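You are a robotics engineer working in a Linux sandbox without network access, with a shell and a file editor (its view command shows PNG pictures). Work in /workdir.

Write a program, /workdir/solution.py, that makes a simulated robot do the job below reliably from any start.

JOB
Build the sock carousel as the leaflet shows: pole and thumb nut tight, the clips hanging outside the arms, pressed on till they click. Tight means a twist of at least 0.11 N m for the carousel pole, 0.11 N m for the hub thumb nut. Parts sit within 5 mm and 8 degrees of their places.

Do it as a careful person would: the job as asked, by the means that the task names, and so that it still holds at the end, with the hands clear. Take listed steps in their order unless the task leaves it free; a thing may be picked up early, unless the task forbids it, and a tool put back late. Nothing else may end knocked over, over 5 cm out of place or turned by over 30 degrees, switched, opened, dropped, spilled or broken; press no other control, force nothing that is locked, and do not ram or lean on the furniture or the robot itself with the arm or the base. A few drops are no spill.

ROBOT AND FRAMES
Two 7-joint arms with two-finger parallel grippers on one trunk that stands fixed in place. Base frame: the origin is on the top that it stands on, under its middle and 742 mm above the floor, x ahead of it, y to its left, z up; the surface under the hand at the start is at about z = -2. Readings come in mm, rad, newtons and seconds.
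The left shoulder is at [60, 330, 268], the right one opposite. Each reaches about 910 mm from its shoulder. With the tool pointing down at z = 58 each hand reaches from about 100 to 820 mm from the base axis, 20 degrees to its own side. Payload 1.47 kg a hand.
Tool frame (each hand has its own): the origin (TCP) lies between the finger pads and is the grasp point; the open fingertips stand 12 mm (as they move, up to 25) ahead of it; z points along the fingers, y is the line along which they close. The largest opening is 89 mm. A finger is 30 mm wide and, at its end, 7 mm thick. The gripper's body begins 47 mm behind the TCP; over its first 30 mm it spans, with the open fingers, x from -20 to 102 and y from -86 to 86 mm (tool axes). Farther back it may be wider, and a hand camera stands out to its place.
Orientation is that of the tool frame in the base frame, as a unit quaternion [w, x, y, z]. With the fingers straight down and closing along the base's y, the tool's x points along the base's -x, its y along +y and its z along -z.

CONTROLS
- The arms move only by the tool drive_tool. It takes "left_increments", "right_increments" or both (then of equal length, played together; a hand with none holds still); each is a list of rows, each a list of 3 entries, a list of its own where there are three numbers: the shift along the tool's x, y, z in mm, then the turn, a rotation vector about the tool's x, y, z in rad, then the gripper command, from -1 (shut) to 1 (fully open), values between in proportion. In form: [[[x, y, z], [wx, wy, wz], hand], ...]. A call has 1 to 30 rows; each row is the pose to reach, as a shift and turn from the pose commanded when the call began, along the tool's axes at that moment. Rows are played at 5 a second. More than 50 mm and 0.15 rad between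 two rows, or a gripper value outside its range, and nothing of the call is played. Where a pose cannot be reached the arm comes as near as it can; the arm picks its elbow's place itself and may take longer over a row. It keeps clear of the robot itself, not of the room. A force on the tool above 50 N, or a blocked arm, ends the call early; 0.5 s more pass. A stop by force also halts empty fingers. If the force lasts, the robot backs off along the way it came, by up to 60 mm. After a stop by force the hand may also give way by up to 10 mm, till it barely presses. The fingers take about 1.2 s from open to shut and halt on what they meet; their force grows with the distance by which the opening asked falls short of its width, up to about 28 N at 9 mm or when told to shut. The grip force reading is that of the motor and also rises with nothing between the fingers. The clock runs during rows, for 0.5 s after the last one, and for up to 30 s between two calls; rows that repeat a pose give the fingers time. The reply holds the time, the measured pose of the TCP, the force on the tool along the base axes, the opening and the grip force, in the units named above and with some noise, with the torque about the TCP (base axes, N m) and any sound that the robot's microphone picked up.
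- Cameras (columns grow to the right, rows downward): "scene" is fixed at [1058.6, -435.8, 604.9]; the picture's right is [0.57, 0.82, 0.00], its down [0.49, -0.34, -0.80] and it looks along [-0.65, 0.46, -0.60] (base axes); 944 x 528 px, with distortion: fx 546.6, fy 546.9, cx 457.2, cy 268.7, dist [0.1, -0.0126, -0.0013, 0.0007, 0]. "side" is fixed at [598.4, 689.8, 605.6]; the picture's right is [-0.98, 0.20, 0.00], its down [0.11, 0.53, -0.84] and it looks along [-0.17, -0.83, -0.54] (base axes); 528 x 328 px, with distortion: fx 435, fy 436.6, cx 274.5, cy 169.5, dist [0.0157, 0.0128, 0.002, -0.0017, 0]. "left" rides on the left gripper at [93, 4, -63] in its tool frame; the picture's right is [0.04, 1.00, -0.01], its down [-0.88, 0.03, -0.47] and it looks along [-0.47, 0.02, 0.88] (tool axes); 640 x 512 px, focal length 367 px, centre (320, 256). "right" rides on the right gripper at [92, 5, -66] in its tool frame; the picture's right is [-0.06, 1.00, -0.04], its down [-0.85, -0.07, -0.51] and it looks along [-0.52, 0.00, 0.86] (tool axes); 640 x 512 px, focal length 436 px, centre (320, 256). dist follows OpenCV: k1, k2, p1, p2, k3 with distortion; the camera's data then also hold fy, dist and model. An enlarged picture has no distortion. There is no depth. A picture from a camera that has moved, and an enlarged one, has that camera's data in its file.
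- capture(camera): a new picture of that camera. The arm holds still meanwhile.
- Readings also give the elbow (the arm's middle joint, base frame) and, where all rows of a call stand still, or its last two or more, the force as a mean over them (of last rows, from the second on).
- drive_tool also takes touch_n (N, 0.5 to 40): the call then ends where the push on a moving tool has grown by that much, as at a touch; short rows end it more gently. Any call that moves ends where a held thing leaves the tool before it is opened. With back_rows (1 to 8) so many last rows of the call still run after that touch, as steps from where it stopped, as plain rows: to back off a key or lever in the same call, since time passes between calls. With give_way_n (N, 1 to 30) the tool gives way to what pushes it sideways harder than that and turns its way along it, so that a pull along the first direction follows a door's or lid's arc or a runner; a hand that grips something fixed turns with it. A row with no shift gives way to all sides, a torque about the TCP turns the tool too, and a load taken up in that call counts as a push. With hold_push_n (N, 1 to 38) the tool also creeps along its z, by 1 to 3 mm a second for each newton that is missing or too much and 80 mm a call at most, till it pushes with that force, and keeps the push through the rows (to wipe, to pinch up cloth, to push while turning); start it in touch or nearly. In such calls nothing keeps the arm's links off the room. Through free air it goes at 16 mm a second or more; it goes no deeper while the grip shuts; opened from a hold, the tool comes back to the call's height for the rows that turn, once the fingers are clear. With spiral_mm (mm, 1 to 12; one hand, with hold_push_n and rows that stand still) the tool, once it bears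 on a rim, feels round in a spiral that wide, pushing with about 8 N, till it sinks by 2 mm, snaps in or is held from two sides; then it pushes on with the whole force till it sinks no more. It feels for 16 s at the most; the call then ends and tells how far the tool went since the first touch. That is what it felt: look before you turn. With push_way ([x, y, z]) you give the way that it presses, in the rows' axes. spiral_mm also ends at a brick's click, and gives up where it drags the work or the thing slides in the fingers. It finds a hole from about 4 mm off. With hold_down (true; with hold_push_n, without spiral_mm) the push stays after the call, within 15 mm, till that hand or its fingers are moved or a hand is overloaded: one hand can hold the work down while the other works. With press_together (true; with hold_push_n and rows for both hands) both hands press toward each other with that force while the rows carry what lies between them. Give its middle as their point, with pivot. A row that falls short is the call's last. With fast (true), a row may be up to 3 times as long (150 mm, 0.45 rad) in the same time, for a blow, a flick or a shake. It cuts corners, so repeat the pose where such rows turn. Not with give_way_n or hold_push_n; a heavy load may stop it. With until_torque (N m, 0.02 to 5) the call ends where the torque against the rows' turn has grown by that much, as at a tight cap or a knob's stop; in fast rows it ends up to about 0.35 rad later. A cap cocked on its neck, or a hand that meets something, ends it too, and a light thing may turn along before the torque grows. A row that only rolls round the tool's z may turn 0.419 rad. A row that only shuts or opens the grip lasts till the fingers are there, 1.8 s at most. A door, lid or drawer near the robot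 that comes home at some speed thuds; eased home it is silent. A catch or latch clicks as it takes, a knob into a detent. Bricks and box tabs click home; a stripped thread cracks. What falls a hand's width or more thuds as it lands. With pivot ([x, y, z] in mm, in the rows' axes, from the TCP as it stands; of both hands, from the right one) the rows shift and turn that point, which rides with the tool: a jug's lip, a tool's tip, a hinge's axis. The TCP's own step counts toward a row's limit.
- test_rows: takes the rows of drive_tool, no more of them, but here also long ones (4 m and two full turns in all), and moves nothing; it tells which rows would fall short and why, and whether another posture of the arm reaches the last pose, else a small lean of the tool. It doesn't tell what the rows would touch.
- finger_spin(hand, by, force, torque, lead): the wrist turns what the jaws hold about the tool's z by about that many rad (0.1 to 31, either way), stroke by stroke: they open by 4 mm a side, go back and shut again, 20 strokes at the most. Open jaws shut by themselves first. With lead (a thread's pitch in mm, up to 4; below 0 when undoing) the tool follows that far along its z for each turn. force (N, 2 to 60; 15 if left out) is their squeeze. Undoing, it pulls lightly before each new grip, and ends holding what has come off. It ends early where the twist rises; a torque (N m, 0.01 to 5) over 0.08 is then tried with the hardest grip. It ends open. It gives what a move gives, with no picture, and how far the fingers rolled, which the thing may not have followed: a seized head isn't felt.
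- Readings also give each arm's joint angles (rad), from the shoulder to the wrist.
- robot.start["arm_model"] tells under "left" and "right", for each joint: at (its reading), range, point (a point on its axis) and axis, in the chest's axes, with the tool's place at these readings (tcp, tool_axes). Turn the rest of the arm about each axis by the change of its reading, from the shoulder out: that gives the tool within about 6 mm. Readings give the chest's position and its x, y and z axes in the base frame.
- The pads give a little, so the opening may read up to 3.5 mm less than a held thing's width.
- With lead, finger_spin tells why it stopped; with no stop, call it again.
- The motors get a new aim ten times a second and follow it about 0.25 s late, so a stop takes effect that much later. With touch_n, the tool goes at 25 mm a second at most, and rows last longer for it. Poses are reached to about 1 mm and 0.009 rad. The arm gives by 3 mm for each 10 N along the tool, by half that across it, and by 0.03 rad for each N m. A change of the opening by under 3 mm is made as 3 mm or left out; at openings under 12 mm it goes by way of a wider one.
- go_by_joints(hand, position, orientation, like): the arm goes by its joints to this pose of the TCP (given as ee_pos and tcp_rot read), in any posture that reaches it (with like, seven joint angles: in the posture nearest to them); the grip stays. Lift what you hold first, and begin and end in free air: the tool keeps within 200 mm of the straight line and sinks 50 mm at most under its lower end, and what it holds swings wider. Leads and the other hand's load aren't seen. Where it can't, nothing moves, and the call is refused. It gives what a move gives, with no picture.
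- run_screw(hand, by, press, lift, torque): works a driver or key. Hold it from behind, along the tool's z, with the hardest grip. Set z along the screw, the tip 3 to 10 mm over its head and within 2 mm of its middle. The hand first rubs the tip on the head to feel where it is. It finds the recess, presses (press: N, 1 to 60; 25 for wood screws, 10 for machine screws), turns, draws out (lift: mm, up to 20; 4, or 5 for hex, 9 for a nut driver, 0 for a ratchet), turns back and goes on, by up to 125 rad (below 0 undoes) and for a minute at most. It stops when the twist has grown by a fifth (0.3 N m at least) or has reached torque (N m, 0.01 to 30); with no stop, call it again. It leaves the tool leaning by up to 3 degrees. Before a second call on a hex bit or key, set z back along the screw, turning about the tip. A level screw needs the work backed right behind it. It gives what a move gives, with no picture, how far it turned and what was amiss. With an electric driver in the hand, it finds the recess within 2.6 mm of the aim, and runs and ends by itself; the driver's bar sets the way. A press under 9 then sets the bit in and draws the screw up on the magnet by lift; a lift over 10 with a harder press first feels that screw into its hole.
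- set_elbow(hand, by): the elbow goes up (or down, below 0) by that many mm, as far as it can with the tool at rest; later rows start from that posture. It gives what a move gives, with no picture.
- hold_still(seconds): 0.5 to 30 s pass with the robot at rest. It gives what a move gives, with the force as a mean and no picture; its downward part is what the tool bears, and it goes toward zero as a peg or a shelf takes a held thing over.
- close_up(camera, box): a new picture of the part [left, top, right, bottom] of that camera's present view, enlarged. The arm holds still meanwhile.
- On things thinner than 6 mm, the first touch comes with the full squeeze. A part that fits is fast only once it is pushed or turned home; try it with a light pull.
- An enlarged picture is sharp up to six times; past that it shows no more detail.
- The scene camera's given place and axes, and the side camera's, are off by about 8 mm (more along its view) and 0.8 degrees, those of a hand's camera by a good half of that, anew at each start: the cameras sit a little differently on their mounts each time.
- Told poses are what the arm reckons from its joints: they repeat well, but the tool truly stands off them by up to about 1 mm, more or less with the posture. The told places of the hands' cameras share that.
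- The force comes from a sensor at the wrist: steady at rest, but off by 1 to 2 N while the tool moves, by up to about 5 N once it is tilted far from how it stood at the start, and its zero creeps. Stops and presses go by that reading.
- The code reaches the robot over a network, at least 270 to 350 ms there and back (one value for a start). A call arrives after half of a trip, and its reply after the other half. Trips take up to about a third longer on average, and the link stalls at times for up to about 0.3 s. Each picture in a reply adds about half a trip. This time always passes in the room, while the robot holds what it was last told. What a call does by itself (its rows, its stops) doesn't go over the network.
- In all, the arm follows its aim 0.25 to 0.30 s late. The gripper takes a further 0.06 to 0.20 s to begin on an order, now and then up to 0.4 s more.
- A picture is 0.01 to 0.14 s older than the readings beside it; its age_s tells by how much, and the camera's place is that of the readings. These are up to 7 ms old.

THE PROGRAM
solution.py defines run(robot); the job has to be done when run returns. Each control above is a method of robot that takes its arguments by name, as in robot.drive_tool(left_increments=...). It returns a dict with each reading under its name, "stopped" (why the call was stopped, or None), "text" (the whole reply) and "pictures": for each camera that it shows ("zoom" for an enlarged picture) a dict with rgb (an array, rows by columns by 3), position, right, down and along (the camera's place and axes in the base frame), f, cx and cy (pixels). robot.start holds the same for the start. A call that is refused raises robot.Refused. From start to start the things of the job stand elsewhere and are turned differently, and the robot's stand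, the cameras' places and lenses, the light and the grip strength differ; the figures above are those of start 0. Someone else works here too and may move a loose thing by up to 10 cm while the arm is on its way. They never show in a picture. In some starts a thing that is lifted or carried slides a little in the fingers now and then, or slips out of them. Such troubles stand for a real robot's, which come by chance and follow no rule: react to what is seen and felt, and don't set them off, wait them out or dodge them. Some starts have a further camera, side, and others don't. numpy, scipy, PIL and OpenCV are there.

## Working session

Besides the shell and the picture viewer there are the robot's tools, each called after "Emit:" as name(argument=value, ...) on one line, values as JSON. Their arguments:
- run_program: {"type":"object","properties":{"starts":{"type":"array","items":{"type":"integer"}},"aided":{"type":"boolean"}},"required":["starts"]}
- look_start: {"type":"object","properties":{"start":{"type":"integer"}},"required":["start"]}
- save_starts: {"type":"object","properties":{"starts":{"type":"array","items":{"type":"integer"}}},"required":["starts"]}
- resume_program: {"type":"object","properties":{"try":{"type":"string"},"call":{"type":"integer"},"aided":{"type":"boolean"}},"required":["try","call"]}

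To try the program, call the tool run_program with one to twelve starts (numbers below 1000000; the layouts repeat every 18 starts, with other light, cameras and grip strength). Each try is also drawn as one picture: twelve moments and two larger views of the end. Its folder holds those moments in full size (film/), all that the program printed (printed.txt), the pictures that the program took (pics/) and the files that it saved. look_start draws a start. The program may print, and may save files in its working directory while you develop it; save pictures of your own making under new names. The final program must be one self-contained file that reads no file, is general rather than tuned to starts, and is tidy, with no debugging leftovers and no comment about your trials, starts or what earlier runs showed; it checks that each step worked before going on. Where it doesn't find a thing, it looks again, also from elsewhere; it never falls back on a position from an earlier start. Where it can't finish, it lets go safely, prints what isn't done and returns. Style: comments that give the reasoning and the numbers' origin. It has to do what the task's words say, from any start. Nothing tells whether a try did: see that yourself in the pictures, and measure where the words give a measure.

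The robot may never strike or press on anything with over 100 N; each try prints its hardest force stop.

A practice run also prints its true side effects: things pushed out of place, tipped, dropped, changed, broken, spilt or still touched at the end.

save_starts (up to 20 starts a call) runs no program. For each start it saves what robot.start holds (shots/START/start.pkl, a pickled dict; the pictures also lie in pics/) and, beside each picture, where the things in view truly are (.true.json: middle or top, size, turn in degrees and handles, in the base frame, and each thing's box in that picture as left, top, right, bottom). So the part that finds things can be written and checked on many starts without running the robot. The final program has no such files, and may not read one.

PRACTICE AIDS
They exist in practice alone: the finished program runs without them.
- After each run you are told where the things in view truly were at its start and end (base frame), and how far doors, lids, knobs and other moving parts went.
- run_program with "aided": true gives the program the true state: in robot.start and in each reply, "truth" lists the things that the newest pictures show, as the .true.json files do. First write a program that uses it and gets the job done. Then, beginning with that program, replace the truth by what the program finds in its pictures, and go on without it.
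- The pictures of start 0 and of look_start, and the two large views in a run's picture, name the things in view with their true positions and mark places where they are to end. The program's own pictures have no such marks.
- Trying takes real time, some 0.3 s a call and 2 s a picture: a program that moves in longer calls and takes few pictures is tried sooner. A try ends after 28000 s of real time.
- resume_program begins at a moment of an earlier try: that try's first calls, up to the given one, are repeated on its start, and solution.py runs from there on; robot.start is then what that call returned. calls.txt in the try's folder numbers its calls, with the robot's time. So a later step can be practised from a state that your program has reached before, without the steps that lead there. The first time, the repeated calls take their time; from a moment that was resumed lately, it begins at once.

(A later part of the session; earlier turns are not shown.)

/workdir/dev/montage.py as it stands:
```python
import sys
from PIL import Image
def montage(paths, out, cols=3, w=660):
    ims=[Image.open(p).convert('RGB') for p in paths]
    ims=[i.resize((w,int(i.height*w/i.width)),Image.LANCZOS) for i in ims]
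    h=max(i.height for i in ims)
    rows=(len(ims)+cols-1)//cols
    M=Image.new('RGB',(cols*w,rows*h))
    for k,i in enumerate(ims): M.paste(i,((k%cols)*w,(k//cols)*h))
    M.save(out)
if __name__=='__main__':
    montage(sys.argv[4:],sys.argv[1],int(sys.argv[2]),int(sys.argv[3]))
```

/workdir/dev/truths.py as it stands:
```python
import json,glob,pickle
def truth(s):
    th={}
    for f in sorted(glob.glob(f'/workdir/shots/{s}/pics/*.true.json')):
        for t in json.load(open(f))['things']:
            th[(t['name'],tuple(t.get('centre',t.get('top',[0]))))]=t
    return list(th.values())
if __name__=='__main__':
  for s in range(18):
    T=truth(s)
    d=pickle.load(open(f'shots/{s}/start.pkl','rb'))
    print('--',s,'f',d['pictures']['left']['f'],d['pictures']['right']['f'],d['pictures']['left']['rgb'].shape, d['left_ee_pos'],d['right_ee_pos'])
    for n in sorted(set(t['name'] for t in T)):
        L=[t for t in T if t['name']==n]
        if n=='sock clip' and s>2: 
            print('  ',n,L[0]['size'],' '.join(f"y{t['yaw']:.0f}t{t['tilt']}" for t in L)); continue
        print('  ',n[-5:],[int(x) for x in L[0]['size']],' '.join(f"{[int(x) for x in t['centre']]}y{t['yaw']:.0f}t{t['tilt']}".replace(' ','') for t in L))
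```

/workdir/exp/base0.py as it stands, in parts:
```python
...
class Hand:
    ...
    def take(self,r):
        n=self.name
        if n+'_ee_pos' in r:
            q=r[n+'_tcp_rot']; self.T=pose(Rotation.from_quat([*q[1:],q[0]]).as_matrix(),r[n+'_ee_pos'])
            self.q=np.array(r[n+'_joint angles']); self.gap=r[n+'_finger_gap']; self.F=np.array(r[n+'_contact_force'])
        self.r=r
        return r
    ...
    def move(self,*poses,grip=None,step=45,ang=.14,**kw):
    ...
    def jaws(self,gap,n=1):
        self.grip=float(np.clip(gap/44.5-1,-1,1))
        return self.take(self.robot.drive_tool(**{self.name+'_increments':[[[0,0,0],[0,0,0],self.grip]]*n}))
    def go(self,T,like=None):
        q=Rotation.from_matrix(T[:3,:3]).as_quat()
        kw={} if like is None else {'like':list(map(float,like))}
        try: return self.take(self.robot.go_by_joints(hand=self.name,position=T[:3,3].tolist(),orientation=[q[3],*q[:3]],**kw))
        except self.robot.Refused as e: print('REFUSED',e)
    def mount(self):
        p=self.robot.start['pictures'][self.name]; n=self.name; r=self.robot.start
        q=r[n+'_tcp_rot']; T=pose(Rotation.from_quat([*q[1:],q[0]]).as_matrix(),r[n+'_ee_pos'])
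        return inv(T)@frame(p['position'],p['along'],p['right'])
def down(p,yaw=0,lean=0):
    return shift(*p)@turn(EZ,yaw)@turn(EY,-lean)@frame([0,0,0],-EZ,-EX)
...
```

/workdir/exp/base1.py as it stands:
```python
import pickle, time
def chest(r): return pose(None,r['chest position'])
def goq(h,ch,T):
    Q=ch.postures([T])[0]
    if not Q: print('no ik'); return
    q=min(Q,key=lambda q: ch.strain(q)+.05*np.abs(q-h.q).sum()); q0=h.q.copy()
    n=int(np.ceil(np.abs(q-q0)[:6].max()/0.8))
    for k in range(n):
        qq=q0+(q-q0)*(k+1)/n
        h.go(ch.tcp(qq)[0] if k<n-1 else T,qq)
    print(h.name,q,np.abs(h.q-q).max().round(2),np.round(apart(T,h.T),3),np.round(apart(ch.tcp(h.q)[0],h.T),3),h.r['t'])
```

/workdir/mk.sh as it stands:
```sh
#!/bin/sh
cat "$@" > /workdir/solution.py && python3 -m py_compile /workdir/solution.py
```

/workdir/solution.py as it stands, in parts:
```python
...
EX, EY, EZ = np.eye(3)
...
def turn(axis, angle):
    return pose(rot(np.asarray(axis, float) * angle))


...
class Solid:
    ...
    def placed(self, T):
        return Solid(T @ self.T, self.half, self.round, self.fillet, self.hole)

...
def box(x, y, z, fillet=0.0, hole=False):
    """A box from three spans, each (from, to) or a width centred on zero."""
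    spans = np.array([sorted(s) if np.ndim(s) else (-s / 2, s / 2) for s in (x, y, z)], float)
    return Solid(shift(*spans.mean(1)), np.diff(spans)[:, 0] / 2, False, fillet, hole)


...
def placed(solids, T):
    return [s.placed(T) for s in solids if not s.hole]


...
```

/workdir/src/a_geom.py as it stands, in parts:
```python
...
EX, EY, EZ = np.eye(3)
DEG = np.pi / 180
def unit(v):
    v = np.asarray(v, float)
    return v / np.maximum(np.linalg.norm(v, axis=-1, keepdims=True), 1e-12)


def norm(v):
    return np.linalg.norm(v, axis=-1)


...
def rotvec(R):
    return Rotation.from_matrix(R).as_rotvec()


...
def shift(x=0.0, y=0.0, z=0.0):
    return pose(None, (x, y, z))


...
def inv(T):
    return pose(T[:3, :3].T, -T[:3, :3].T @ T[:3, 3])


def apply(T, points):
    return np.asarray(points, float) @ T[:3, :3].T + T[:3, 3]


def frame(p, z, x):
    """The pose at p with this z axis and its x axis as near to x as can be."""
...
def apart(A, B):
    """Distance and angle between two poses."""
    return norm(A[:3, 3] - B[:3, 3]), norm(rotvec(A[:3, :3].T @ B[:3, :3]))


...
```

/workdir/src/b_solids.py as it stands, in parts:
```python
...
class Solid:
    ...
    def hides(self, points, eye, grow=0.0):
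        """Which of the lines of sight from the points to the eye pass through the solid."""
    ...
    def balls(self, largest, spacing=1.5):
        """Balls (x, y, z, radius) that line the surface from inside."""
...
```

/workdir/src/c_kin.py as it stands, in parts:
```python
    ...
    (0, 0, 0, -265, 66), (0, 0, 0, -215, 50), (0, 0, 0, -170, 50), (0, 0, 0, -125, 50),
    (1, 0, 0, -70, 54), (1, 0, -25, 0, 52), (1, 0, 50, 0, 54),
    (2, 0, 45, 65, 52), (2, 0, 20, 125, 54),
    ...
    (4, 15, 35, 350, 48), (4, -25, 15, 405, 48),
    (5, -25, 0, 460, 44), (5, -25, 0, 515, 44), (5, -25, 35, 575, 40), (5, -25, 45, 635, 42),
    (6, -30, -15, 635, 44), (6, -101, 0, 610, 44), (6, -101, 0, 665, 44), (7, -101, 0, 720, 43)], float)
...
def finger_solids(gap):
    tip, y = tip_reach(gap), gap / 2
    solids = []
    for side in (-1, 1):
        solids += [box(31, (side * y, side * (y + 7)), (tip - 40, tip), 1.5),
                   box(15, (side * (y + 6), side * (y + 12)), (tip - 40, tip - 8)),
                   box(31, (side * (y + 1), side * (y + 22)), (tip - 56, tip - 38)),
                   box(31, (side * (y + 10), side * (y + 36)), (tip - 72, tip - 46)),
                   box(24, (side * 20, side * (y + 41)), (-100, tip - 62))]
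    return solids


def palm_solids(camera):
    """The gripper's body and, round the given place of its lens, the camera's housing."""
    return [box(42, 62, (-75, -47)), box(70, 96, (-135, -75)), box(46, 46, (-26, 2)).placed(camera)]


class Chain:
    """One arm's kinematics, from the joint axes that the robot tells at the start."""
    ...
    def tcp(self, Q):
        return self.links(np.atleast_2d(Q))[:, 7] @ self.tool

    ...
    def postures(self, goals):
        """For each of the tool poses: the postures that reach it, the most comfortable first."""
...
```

View /workdir/dev/m1.png

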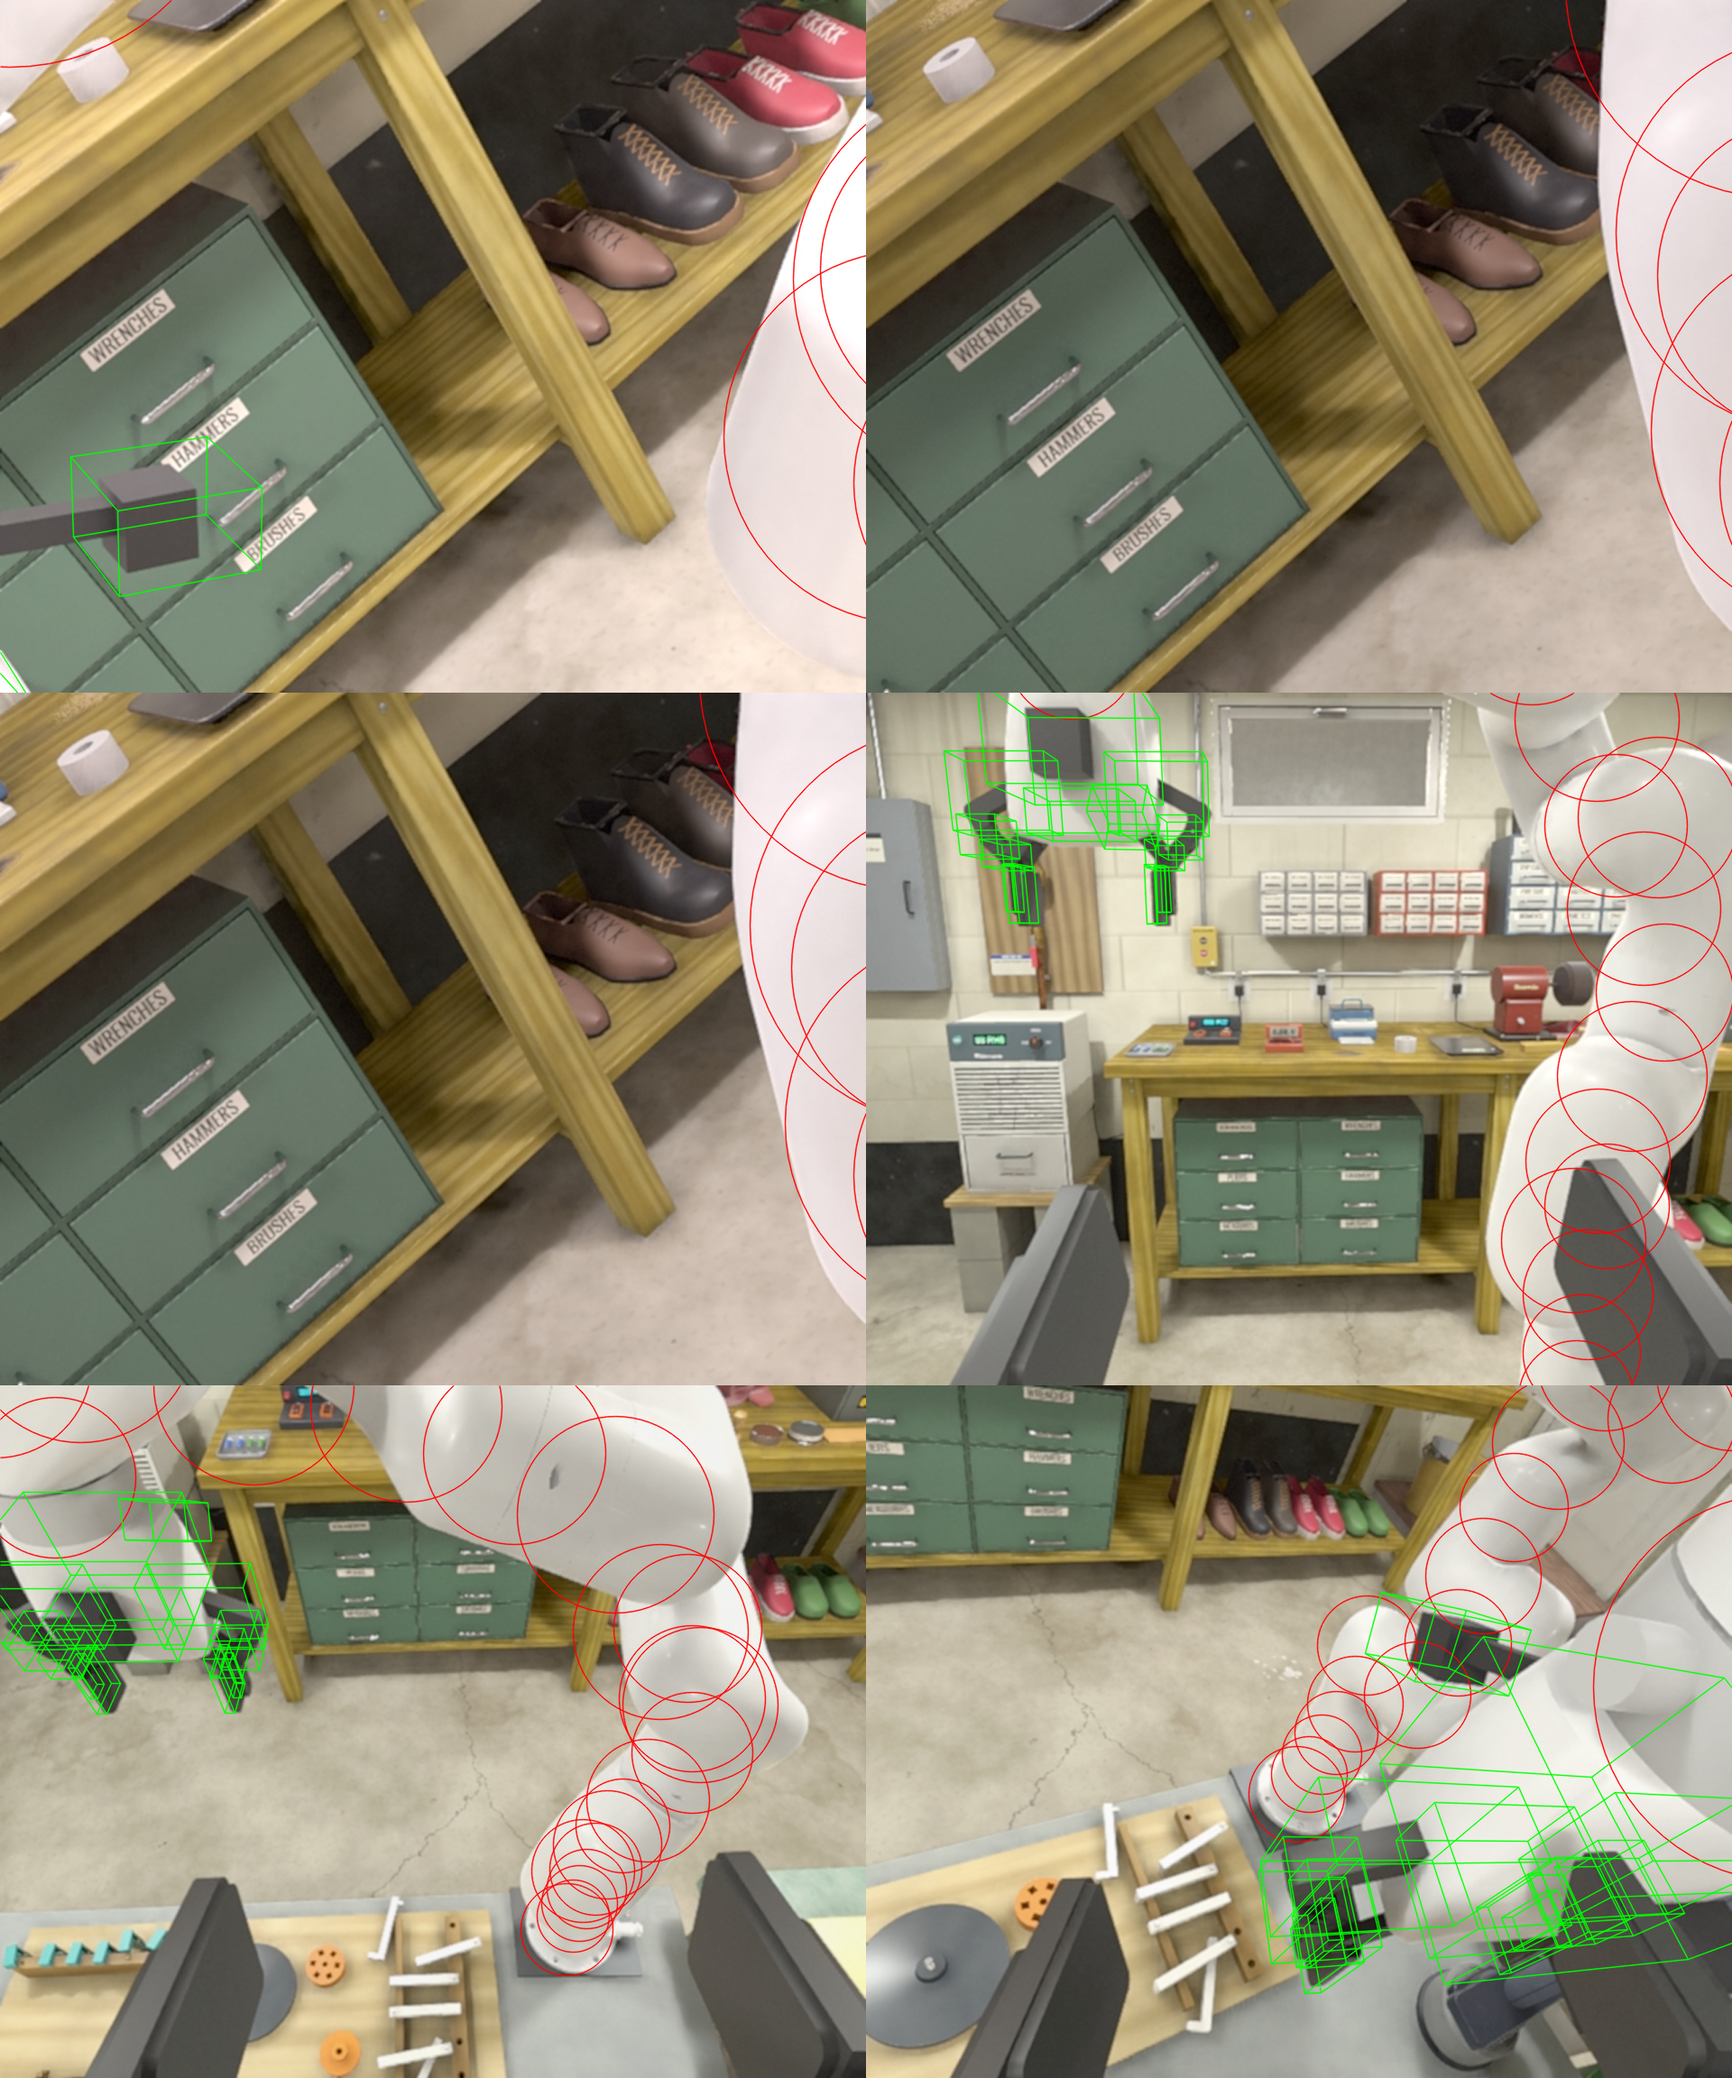

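```bash
cd /workdir && cat > exp/e3.py <<'E'
def run(robot):
    R=Hand(robot,'right'); L=Hand(robot,'left')
    cr,cl=[Chain(robot.start['arm_model'][h],chest(robot.start)) for h in ('right','left')]
    M=L.mount(); f=robot.start['pictures']['left']['f']
    log=[]
    def cap(cam,tag,box=None):
        r=robot.capture(camera=cam) if box is None else robot.close_up(camera=cam,box=box)
        p=list(r['pictures'].values())[0]; log.append((tag,R.T,R.q,R.gap,L.q,p))
    goq(L,cl,down([350,100,450]))
    goq(R,cr,down([450,-330,510],0.5))
    T=frame([450,50,570],-EY,-EX)@inv(M)
    goq(L,cl,T); R.take(L.r)
    q=cl.postures([T])[0]; print(q, L.q)
    q=min(q,key=lambda x:np.abs(x-L.q).sum())
    print(cl.tcp(np.linspace(L.q,q,6))[:,:3,3])
    D=inv(L.T)@T
    print(robot.test_rows(left_increments=[[D[:3,3].tolist(),rotvec(D[:3,:3]).tolist(),1]])['text'])
    for qq in np.linspace(L.q,q,6)[1:]:
        L.go(cl.tcp(qq)[0],qq); print(L.q,L.r['t'])
    L.move(T); print(L.q,apart(T,L.T))
    R.move(down([450,-330,510],0)); print(R.q)
    for g in (89,29):
        R.jaws(g)
        cap('left','side',[200,160,440,352])
    R.move(down([450,-330,510],np.pi/2))
    for g in (12,29,56,89):
        R.jaws(g)
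        cap('left','front',[200,160,440,352])
    pickle.dump((robot.start['arm_model'],robot.start['chest position'],R.mount(),log),open('log.pkl','wb'))
    # random probing in free air
    rng=np.random.default_rng(0); out=[]
    goq(R,cr,down([300,-600,400],0.5))
    for k in range(40):
        while True:
            q=np.array([0.2,-0.2,0,1.7,0,1.2,0])+rng.uniform(-1,1,7)*[.5,.5,.6,.7,2.5,1.0,2.8]
            Q=np.linspace(L.q,q,20); P=cl.tcp(Q)[:,:3,3]
            if P[:,2].min()>420 and P[:,0].min()>200 and cl.balls(Q)[:,12:,2].min()>400: break
        d=unit(P[-1]-P[0]); dev=norm(P-P[0]-np.clip((P-P[0])@d,0,norm(P[-1]-P[0]))[:,None]*d).max(); sink=min(P[0,2],P[-1,2])-P[:,2].min()
        dq=q-L.q; t=L.r['t']; w=time.time()
        r=L.go(cl.tcp(q)[0],q)
        print('%.0f %.0f'%(dev,sink),dq.round(1),'' if r is None else '%.2f %.1f %.1f'%(np.abs(L.q-q).max(),r['t']-t,time.time()-w))
E
./mk.sh src/[abc]_*.py exp/base0.py exp/base1.py exp/e3.py
```

```text
(no output)
```

Emit:
run_program(starts=[4], aided=true)

```text
start 4: the simulator could not run this start; take another
```

```bash
cd /workdir && head -32 runs/009_start4/printed.txt; python3 dev/ov_arm.py runs/009_start4/log.pkl 1 2 4 5; python3 dev/montage.py dev/m1.png 1 1400 dev/m1.png
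```

```text
left [ 0.67 -0.28 -0.    1.69  0.    1.74 -2.47] 0.04 [0.6  0.01] [0.98 0.  ] 1.4
right [-0.46 -0.12  0.4   1.33  0.05  1.93  2.6 ] 0.0 [0.3 0. ] [0.63 0.  ] 4.7
REFUSED it found no way there; nothing moved
left [ 0.44 -0.11 -0.03  2.24  2.22  1.53 -2.2 ] 0.74 [147.14   0.85] [0.36 0.  ] 8.5
[array([ 0.44, -0.11, -0.03,  2.24,  2.22,  1.53, -2.2 ]), array([ 2.15, -1.02, -1.24,  2.16,  1.74,  0.65, -2.53])] [ 0.58 -0.16 -0.08  2.05  1.48  1.59 -2.29]
[[305.46 -84.06 488.88]
 [326.02 -86.78 501.91]
 [350.96 -84.95 513.02]
 [379.5  -78.23 521.39]
 [410.68 -66.39 526.28]
 [443.4  -49.32 527.11]]
every row is in reach
[ 0.58 -0.15 -0.09  2.09  1.62  1.57 -2.27] 10.3
[ 0.57 -0.14 -0.1   2.13  1.77  1.56 -2.25] 11.5
[ 0.57 -0.13 -0.12  2.16  1.92  1.54 -2.23] 12.8
[ 0.56 -0.12 -0.13  2.2   2.06  1.54 -2.22] 14.0
[ 0.56 -0.11 -0.14  2.23  2.21  1.52 -2.2 ] 15.2
[ 0.56 -0.1  -0.14  2.24  2.22  1.52 -2.2 ] (np.float64(0.32222022823231583), np.float64(0.005261924765288456))
[-0.78 -0.14  0.67  1.32  0.09  1.94  3.06]
right [-0.84 -0.36  0.    1.91  0.    1.6   1.8 ] 0.01 [0.79 0.  ] [0.24 0.  ] 35.9
```

View /workdir/dev/m1.png

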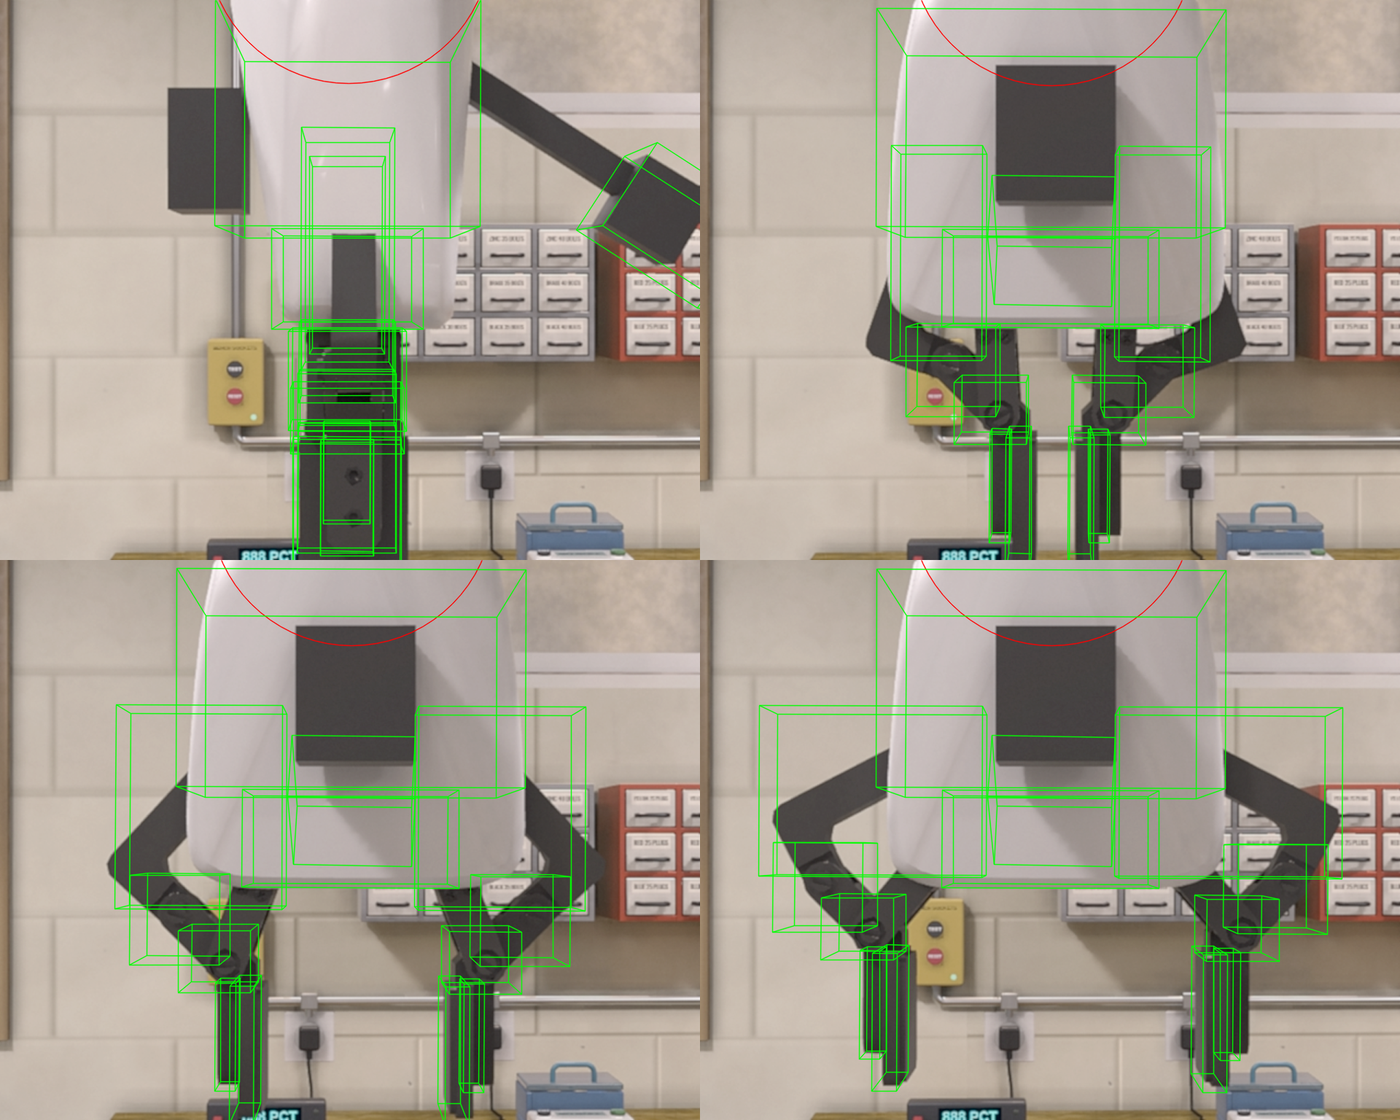

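```bash
cd /workdir; ls -la --time-style=full-iso runs/009_start4 | head; tail -3 runs/009_start4/printed.txt; tail -3 runs/009_start4/calls.txt; ps aux | head -20
```

```text
total 5808
drwxr-xr-x  4 agent agent    4096 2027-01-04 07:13:52.691647294 +0000 .
drwxr-xr-x 11 agent agent    4096 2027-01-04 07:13:21.411646151 +0000 ..
drwxr-xr-x  2 agent agent    4096 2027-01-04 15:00:01.668669537 +0000 .link
-rw-r--r--  1 agent agent 5904133 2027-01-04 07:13:52.698685654 +0000 log.pkl
drwxr-xr-x  2 agent agent    4096 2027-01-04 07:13:52.688700414 +0000 pics
-rw-r--r--  1 agent agent    1106 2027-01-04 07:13:54.752484311 +0000 printed.txt
-rw-r--r--  1 agent agent   18750 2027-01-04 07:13:21.416853918 +0000 solution.py
[ 0.56 -0.1  -0.14  2.24  2.22  1.52 -2.2 ] (np.float64(0.32222022823231583), np.float64(0.005261924765288456))
[-0.78 -0.14  0.67  1.32  0.09  1.94  3.06]
right [-0.84 -0.36  0.    1.91  0.    1.6   1.8 ] 0.01 [0.79 0.  ] [0.24 0.  ] 35.9
USER       PID %CPU %MEM    VSZ   RSS TTY      STAT START   TIME COMMAND
root         1  0.1  0.3  64656 12696 ?        S<Ll 06:52   0:47 /process_api --firecracker-init --addr 0.0.0.0:2024 --max-ws-buffer-size 32768 --block-local-connections --log-vsock-port 5002 --control-vsock-port 5001 --listen-vsock-port 2024 --tcp-readiness-only --auth-required
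root         2  0.0  0.0      0     0 ?        S    06:52   0:00 [kthreadd]
root         3  0.0  0.0      0     0 ?        S    06:52   0:00 [pool_workqueue_release]
root         4  0.0  0.0      0     0 ?        I<   06:52   0:00 [kworker/R-rcu_gp]
root         5  0.0  0.0      0     0 ?        I<   06:52   0:00 [kworker/R-sync_wq]
root         6  0.0  0.0      0     0 ?        I<   06:52   0:00 [kworker/R-kvfree_rcu_reclaim]
root         7  0.0  0.0      0     0 ?        I<   06:52   0:00 [kworker/R-slub_flushwq]
root         8  0.0  0.0      0     0 ?        I<   06:52   0:00 [kworker/R-netns]
root        10  0.0  0.0      0     0 ?        I<   06:52   0:00 [kworker/0:0H-kblockd]
root        12  0.0  0.0      0     0 ?        I    06:52   0:00 [kworker/u8:0-events_unbound]
root        13  0.0  0.0      0     0 ?        I<   06:52   0:00 [kworker/R-mm_percpu_wq]
root        14  0.0  0.0      0     0 ?        S    06:52   0:00 [ksoftirqd/0]
root        15  0.0  0.0      0     0 ?        I    06:52   0:00 [rcu_preempt]
root        16  0.0  0.0      0     0 ?        S    06:52   0:00 [rcu_exp_par_gp_kthread_worker/0]
root        17  0.0  0.0      0     0 ?        S    06:52   0:00 [rcu_exp_gp_kthread_worker]
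root        18  0.0  0.0      0     0 ?        S    06:52   0:00 [migration/0]
root        19  0.0  0.0      0     0 ?        I<   06:52   0:00 [kworker/R-vmap_drain]
root        20  0.0  0.0      0     0 ?        I<   06:52   0:00 [kworker/R-vmap_drain_helpers]
root        21  0.0  0.0      0     0 ?        S    06:52   0:00 [cpuhp/0]tail: cannot open 'runs/009_start4/calls.txt' for reading: No such file or directory
```

```bash
cd /workdir
cat > mk.sh <<'E'
#!/bin/sh
# usage: mk.sh SECONDS files...   (practice build with a wall-clock watchdog)
S=$1; shift
cat "$@" > /workdir/solution.py
cat >> /workdir/solution.py <<EOT


_run = run
def run(robot):
    import threading, os, sys, _thread, time, faulthandler
    def dog():
        time.sleep($S); print('WATCHDOG', flush=True); _thread.interrupt_main()
        time.sleep(60); os._exit(1)
    threading.Thread(target=dog, daemon=True).start()
    try:
        _run(robot)
    except KeyboardInterrupt:
        import traceback; traceback.print_exc(file=sys.stdout)
EOT
python3 -m py_compile /workdir/solution.py
E
python3 - <<'E'
s=open('src/c_kin.py').read()
s=s.replace("box(24, (side * 20, side * (y + 41)), (-100, tip - 62))]","box(16, (side * 20, side * (54 + 0.36 * gap)), (-92, tip - 60))]")
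s=s.replace("return [box(42, 62, (-75, -47)), box(70, 96, (-135, -75)), box(46, 46, (-26, 2)).placed(camera)]",
"""return [box(52, 100, (-80, -47)), box(72, 98, (-135, -75)), box((-55, -30), 33, (-119, -80)),
            box(28, 28, (-28, 2)).placed(camera), box((10, 68), 12, (-28, -14)).placed(camera @ turn(EZ, np.pi / 2))]""")
s=s.replace("the camera's housing.","the camera with its bracket.")
a=s.index("    (1, 0, 0, -70"); b=s.index("    (5, -25, 0, 460")
s=s[:a]+"""    (1, 0, 0, -70, 54), (1, 0, 20, 0, 52), (1, 0, -45, 0, 54),
    (2, 0, -40, 65, 52), (2, 0, -15, 125, 54),
    (3, 0, 0, 185, 49), (3, 25, -15, 240, 54), (3, 52, -45, 293, 52), (4, 52, 25, 293, 48),
    (4, 15, 20, 350, 50), (4, -25, 5, 405, 50),
"""+s[b:]
open('src/c_kin.py','w').write(s)
E
cat > exp/e3.py <<'E'
def run(robot):
    R=Hand(robot,'right'); L=Hand(robot,'left')
    cr,cl=[Chain(robot.start['arm_model'][h],chest(robot.start)) for h in ('right','left')]
    goq(L,cl,down([350,100,450]))
    rng=np.random.default_rng(0); out=[]
    goq(R,cr,down([300,-600,400],0.5))
    for k in range(40):
        for _ in range(300):
            q=np.array([0.2,-0.2,0,1.7,0,1.2,0])+rng.uniform(-1,1,7)*[.5,.5,.6,.7,2.5,1.0,2.8]
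            q=L.q+(q-L.q)*rng.choice([.2,.5,1])
            Q=np.linspace(L.q,q,20); P=cl.tcp(Q)[:,:3,3]
            if P[1:,2].min()>420 and P[1:,0].min()>200 and cl.balls(Q)[1:,12:,2].min()>400: break
        else: break
        d=unit(P[-1]-P[0]); dev=norm(P-P[0]-np.clip((P-P[0])@d,0,norm(P[-1]-P[0]))[:,None]*d).max(); sink=min(P[0,2],P[-1,2])-P[:,2].min()
        dq=q-L.q; t=L.r['t']; w=time.time(); a=apart(L.T,cl.tcp(q)[0])
        r=L.go(cl.tcp(q)[0],q)
        print('%.0f %.0f %.0f %.1f'%(dev,sink,*a),dq.round(1),q.round(1) if r is None else '%.2f %.1f %.1f'%(np.abs(L.q-q).max(),r['t']-t,time.time()-w))
E
./mk.sh 400 src/[abc]_*.py exp/base0.py exp/base1.py exp/e3.py
```

```text
(no output)
```

Emit:
run_program(starts=[4], aided=true)

```text
start 4: the program ran to its end; ended at 102 s after 42 calls; force stops 0; side effects: none; picture: runs/010_start4/film.png
truly, at the start (base frame, mm): arm hub middle [404.0, -275.0, 12.0], turned 55.0 degrees; hub cover middle [375.0, -171.0, 8.0], turned 140.0 degrees; carousel arm middle [324.0, -329.0, 8.0], turned -102.0 degrees; carousel arm middle [236.0, -290.0, 21.0], turned -164.0 degrees; carousel arm middle [269.0, -253.0, 21.0], turned -178.0 degrees; carousel arm middle [267.0, -215.0, 21.0], turned 3.0 degrees; carousel arm middle [279.0, -164.0, 21.0], turned -170.0 degrees; carousel arm middle [272.0, -145.0, 8.0], turned -116.0 degrees; carousel pole middle [710.0, -136.0, 17.0], turned -70.0 degrees; hub thumb nut middle [567.0, -105.0, 10.0], turned 166.0 degrees; sock clip middle [628.0, -301.0, 29.0], turned -111.0 degrees; sock clip middle [669.0, -298.0, 29.0], turned -86.0 degrees; sock clip middle [696.0, -282.0, 31.0], turned -88.0 degrees; sock clip middle [732.0, -281.0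, 31.0], turned -88.0 degrees; sock clip middle [767.0, -280.0, 31.0], turned -88.0 degrees; sock clip middle [815.0, -278.0, 31.0], turned -73.0 degrees
truly, at the end (base frame, mm): arm hub middle [404.0, -275.0, 12.0], turned 55.0 degrees; hub cover middle [375.0, -171.0, 8.0], turned 140.0 degrees; carousel arm middle [324.0, -329.0, 8.0], turned -102.0 degrees; carousel arm middle [236.0, -290.0, 21.0], turned -164.0 degrees; carousel arm middle [269.0, -253.0, 21.0], turned -178.0 degrees; carousel arm middle [267.0, -215.0, 21.0], turned 3.0 degrees; carousel arm middle [279.0, -164.0, 21.0], turned -170.0 degrees; carousel arm middle [272.0, -145.0, 8.0], turned -116.0 degrees; carousel pole middle [710.0, -136.0, 17.0], turned -70.0 degrees; hub thumb nut middle [567.0, -105.0, 10.0], turned 166.0 degrees; sock clip middle [628.0, -301.0, 29.0], turned -111.0 degrees; sock clip middle [669.0, -298.0, 29.0], turned -86.0 degrees; sock clip middle [696.0, -282.0, 31.0], turned -88.0 degrees; sock clip middle [732.0, -281.0, 31.0], turned -88.0 degrees; sock clip middle [767.0, -280.0, 31.0], turned -88.0 degrees; sock clip middle [815.0, -278.0, 31.0], turned -73.0 degrees
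.2
176 0 470 2.1 [-0.4  0.5  0.4 -0.7  1.8 -1.5  3.8] 0.07 8.1 5.4
2 0 87 1.2 [-0.1 -0.  -0.1  0.1 -0.4 -0.  -0.7] 0.08 1.8 2.1
32 0 465 1.8 [ 0.1 -0.5 -0.6  0.9 -1.3  0.5 -0.7] 0.01 2.4 2.3
73 0 559 1.3 [ 0.3 -0.   0.5 -0.6  0.3  0.1 -0.5] 0.01 2.5 2.2
122 0 660 1.4 [-0.9 -0.  -0.5  0.2  1.  -0.2 -1.9] 0.01 4.0 3.8
149 23 324 2.1 [ 0.4 -0.1 -0.1  0.2 -2.5  0.9  0.8] 0.02 3.8 3.4
85 45 586 1.9 [ 0.2  0.1  0.4  0.1  1.6 -0.6  1.5] 0.01 3.6 3.8
23 4 155 1.0 [ 0.2  0.3 -0.2  0.2  0.9  0.6 -0.9] 0.03 2.1 1.9
40 0 335 1.2 [ 0.2  0.2  0.3 -0.7  0.   0.5 -0.2] 0.03 2.1 2.4
10 0 139 1.0 [-0.1 -0.1  0.1  0.1 -0.5 -0.3  0.7] 0.15 1.8 1.8
1 0 66 0.3 [-0.2 -0.1  0.   0.1  0.1 -0.1 -0.1] 0.10 1.3 1.2
7 0 167 0.6 [-0.1  0.   0.1  0.2 -0.3 -0.1  0.3] 0.05 1.4 1.8
84 0 564 1.9 [-0.7 -0.3  0.6 -0.6  0.9 -0.6  2.3] 0.08 3.7 3.3
6 0 93 0.4 [ 0.1 -0.1 -0.1  0.1 -0.3  0.2 -0.1] 0.02 1.5 1.9
2 0 95 0.3 [-0.   0.1  0.   0.2  0.2  0.2 -0.1] 0.03 1.3 1.2
47 0 442 2.1 [ 0.5 -0.2 -0.7  0.6 -0.4 -0.8 -2.3] 0.01 3.6 3.3
8 0 185 2.4 [-0.3  0.3  0.1 -0.2 -1.  -0.2  3.3] 0.11 4.7 4.8
14 0 266 2.3 [ 0.1 -0.3  0.3  0.3  0.2  0.2 -2.2] 0.00 3.6 3.3
4 0 139 0.4 [-0.1  0.  -0.1 -0.  -0.5  0.1  0.3] 0.01 1.7 1.9
32 0 348 0.8 [ 0.2  0.2  0.3 -0.4 -1.  -0.2  0.6] 0.03 2.3 2.1
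26 0 183 1.9 [ 0.1 -0.2 -0.1 -0.2  1.3  0.3  0.7] 0.01 2.6 2.2
9 0 254 0.7 [-0.3  0.3  0.1  0.1  0.7  0.3 -0.6] 0.06 1.8 2.1
53 0 460 1.9 [-0.4  0.2 -0.4 -0.1  1.6  0.6 -1.6] 0.01 3.7 3.2
16 0 241 0.5 [ 0.2  0.  -0.2  0.3 -0.5  0.  -0.5] 0.01 1.6 1.8
1 0 68 0.6 [ 0.1 -0.  -0.   0.1 -0.1  0.1  0.5] 0.08 2.4 2.2
20 0 301 0.6 [ 0.1 -0.2  0.2 -0.3  0.1 -0.1  0.9] 0.04 2.1 2.0
4 0 118 0.3 [ 0.1 -0.  -0.1  0.1 -0.3  0.  -0.1] 0.11 1.4 1.9
25 0 84 0.7 [ 0.6 -0.3 -0.3 -0.  -0.4 -0.7 -0.2] 0.02 2.6 2.6
6 0 131 0.3 [-0.4  0.2  0.1 -0.1  0.3  0.1 -0.3] 0.01 1.6 1.6
31 0 305 1.7 [-0.5  0.2  0.1 -0.2 -0.7 -0.3 -1.2] 0.25 2.3 2.9
8 0 89 0.3 [ 0.1 -0.1  0.1 -0.  -0.5  0.2  0.5] 0.05 2.5 2.4
10 0 187 1.1 [-0.1 -0.  -0.1  0.4  0.4  0.2  0.5] 0.01 1.6 1.7
32 0 356 1.5 [-0.1 -0.2  0.3 -0.   0.9  0.4 -1. ] 0.02 2.2 2.7
3 0 38 0.4 [ 0.2 -0.1 -0.   0.2  0.2 -0.4 -0.3] 0.01 1.5 1.4
74 38 191 1.5 [ 0.2  0.2  0.1 -0.2 -2.  -0.5  0.8] 0.00 3.3 3.0
3 0 38 0.2 [ 0.1 -0.1  0.  -0.  -0.2  0.2  0.2] 0.02 1.3 1.8
4 0 109 0.8 [ 0.  -0.1 -0.   0.1  0.  -0.3 -0.8] 0.01 1.9 1.9
2 0 93 0.4 [-0.1  0.  -0.   0.1 -0.3 -0.1 -0. ] 0.02 2.2 2.0
2 0 58 0.6 [-0.  -0.   0.1 -0.1  0.2  0.2  0.4] 0.01 2.3 2.9
22 0 75 0.6 [-0.   0.1 -0.1 -0.2  0.7  0.5 -0.6] 0.01 1.9 1.8
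```

```bash
cd /workdir && grep -c REFUSED runs/010_start4/printed.txt; cat > src/d_view.py <<'E'
# --------------------------------------------------------------------------
# Pictures.
# --------------------------------------------------------------------------

class View:
    """A picture, freed of distortion, with its camera. fix corrects the camera's given place."""

    def __init__(self, picture, camera, fix=None, blockers=()):
        self.camera, self.blockers = camera, list(blockers)
        self.f, self.centre = picture["f"], np.array([picture["cx"], picture["cy"]])
        self.rgb = np.ascontiguousarray(picture["rgb"], np.uint8)
        if picture.get("dist") is not None:
            K = np.array([[self.f, 0, self.centre[0]], [0, self.f, self.centre[1]], [0, 0, 1]])
            lens = K.copy()
            lens[1, 1] = picture.get("fy", self.f)
            self.rgb = cv2.undistort(self.rgb, lens, np.asarray(picture["dist"], float), None, K)
        self.size = np.array(self.rgb.shape[1::-1])
        self.told = frame(picture["position"], picture["along"], picture["right"])
        self.T = self.told if fix is None else self.told @ fix
        self.levels = {}

    @property
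    def eye(self):
        return self.T[:3, 3]

    def project(self, points):
        p = (np.asarray(points, float) - self.eye) @ self.T[:3, :3]
        return p[..., :2] / np.maximum(p[..., 2:], 1.0) * self.f + self.centre

    def px_per_mm(self, point):
        return self.f / max((point - self.eye) @ self.T[:3, 2], 20.0)

    def ray(self, pixels):
        p = (np.asarray(pixels, float) - self.centre) / self.f
        return unit(p @ self.T[:3, :2].T + self.T[:3, 2])

    def on_level(self, pixels, z):
        ray = self.ray(pixels)
        return self.eye + ray * (z - self.eye[2]) / np.minimum(ray[..., 2:], -1e-3)

    def contains(self, pixels, border=0):
        return ((pixels >= border) & (pixels < self.size - 1 - border)).all(-1)

    def shows(self, points, others=(), border=0):
        """Which points lie in the picture with no gripper or other solid in front."""
        points = np.atleast_2d(points)
        return self.contains(self.project(points), border) & ~hidden(points, self.eye, [*self.blockers, *others], 0.8)

    def sample(self, pixels, level=0):
        """Colours at the pixels (n, m, 2), from the picture halved that many times."""
        if level not in self.levels:
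            image = self.rgb
            for _ in range(level):
                image = cv2.pyrDown(image)
            self.levels[level] = cv2.GaussianBlur(image.astype(np.uint16) * 256, (0, 0), 0.8)
        where = (pixels / 2 ** level).astype(np.float32)
        colours = cv2.remap(self.levels[level], where, None, cv2.INTER_LINEAR, borderMode=cv2.BORDER_REPLICATE)
        return colours.astype(np.float32) / 256


def hidden(points, eye, solids, grow=0.0):
    out = np.zeros(len(points), bool)
    if len(points):
        low, high = np.minimum(points.min(0), eye), np.maximum(points.max(0), eye)
        for s in solids:
            if not s.hole and (s.low < high).all() and (s.high > low).all():
                out |= s.hides(points, eye, grow)
    return out


E
cat > dev/lib.py <<'E'
import glob,pickle,sys,os,json,time
os.chdir('/workdir')
for f in sorted(glob.glob('/workdir/src/*_*.py')): exec(compile(open(f).read(),f,'exec'))
from truths import truth as true_things
np.set_printoptions(precision=2,suppress=True,linewidth=180)
def start_of(s): return pickle.load(open(f'/workdir/shots/{s}/start.pkl','rb'))
def tile(ims,cols,out='dev/m1.png',w=None):
    if w: ims=[cv2.resize(i,(w,int(i.shape[0]*w/i.shape[1])),interpolation=cv2.INTER_AREA if w<i.shape[1] else cv2.INTER_CUBIC) for i in ims]
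    h=max(i.shape[0] for i in ims); w=max(i.shape[1] for i in ims)
    M=np.zeros((h*((len(ims)+cols-1)//cols),w*cols,3),np.uint8)
    for k,i in enumerate(ims):
        if i.ndim==2: i=np.dstack([i]*3)
        M[(k//cols)*h:(k//cols)*h+i.shape[0],(k%cols)*w:(k%cols)*w+i.shape[1]]=i
    cv2.imwrite(out,M[...,::-1])
def label(im,t,at=(4,16),col=(255,0,0),s=.5): cv2.putText(im,str(t),(int(at[0]),int(at[1])),cv2.FONT_HERSHEY_SIMPLEX,s,col,1,cv2.LINE_AA); return im
E
cat > /tmp/t.py <<'E'
import sys; sys.path.insert(0,'/workdir/dev')
from lib import *
ims=[]
for s in range(18):
    if s==4: continue
    d=start_of(s); T=true_things(s)
    p=[t for t in T if t['name']=='carousel pole'][0]; sc=p['size'][2]/216
    B=shift(*p['centre'])@turn(EZ,(p['yaw']-90)*DEG); B[2,3]-=16
    v=View(d['pictures']['scene'],'scene')
    g=np.stack(np.meshgrid(np.arange(-660,200,2.),np.arange(400,-260,-2.),[0]),-1)[:,:,0]*sc
    im=v.sample(v.project(apply(B,g))).astype(np.uint8)
    im[::50]=im[::50]//2; im[:,30::50]=im[:,30::50]//2
    ims.append(label(im,s))
tile(ims[:16],4)
E
python3 /tmp/t.py
```

```text
0
```

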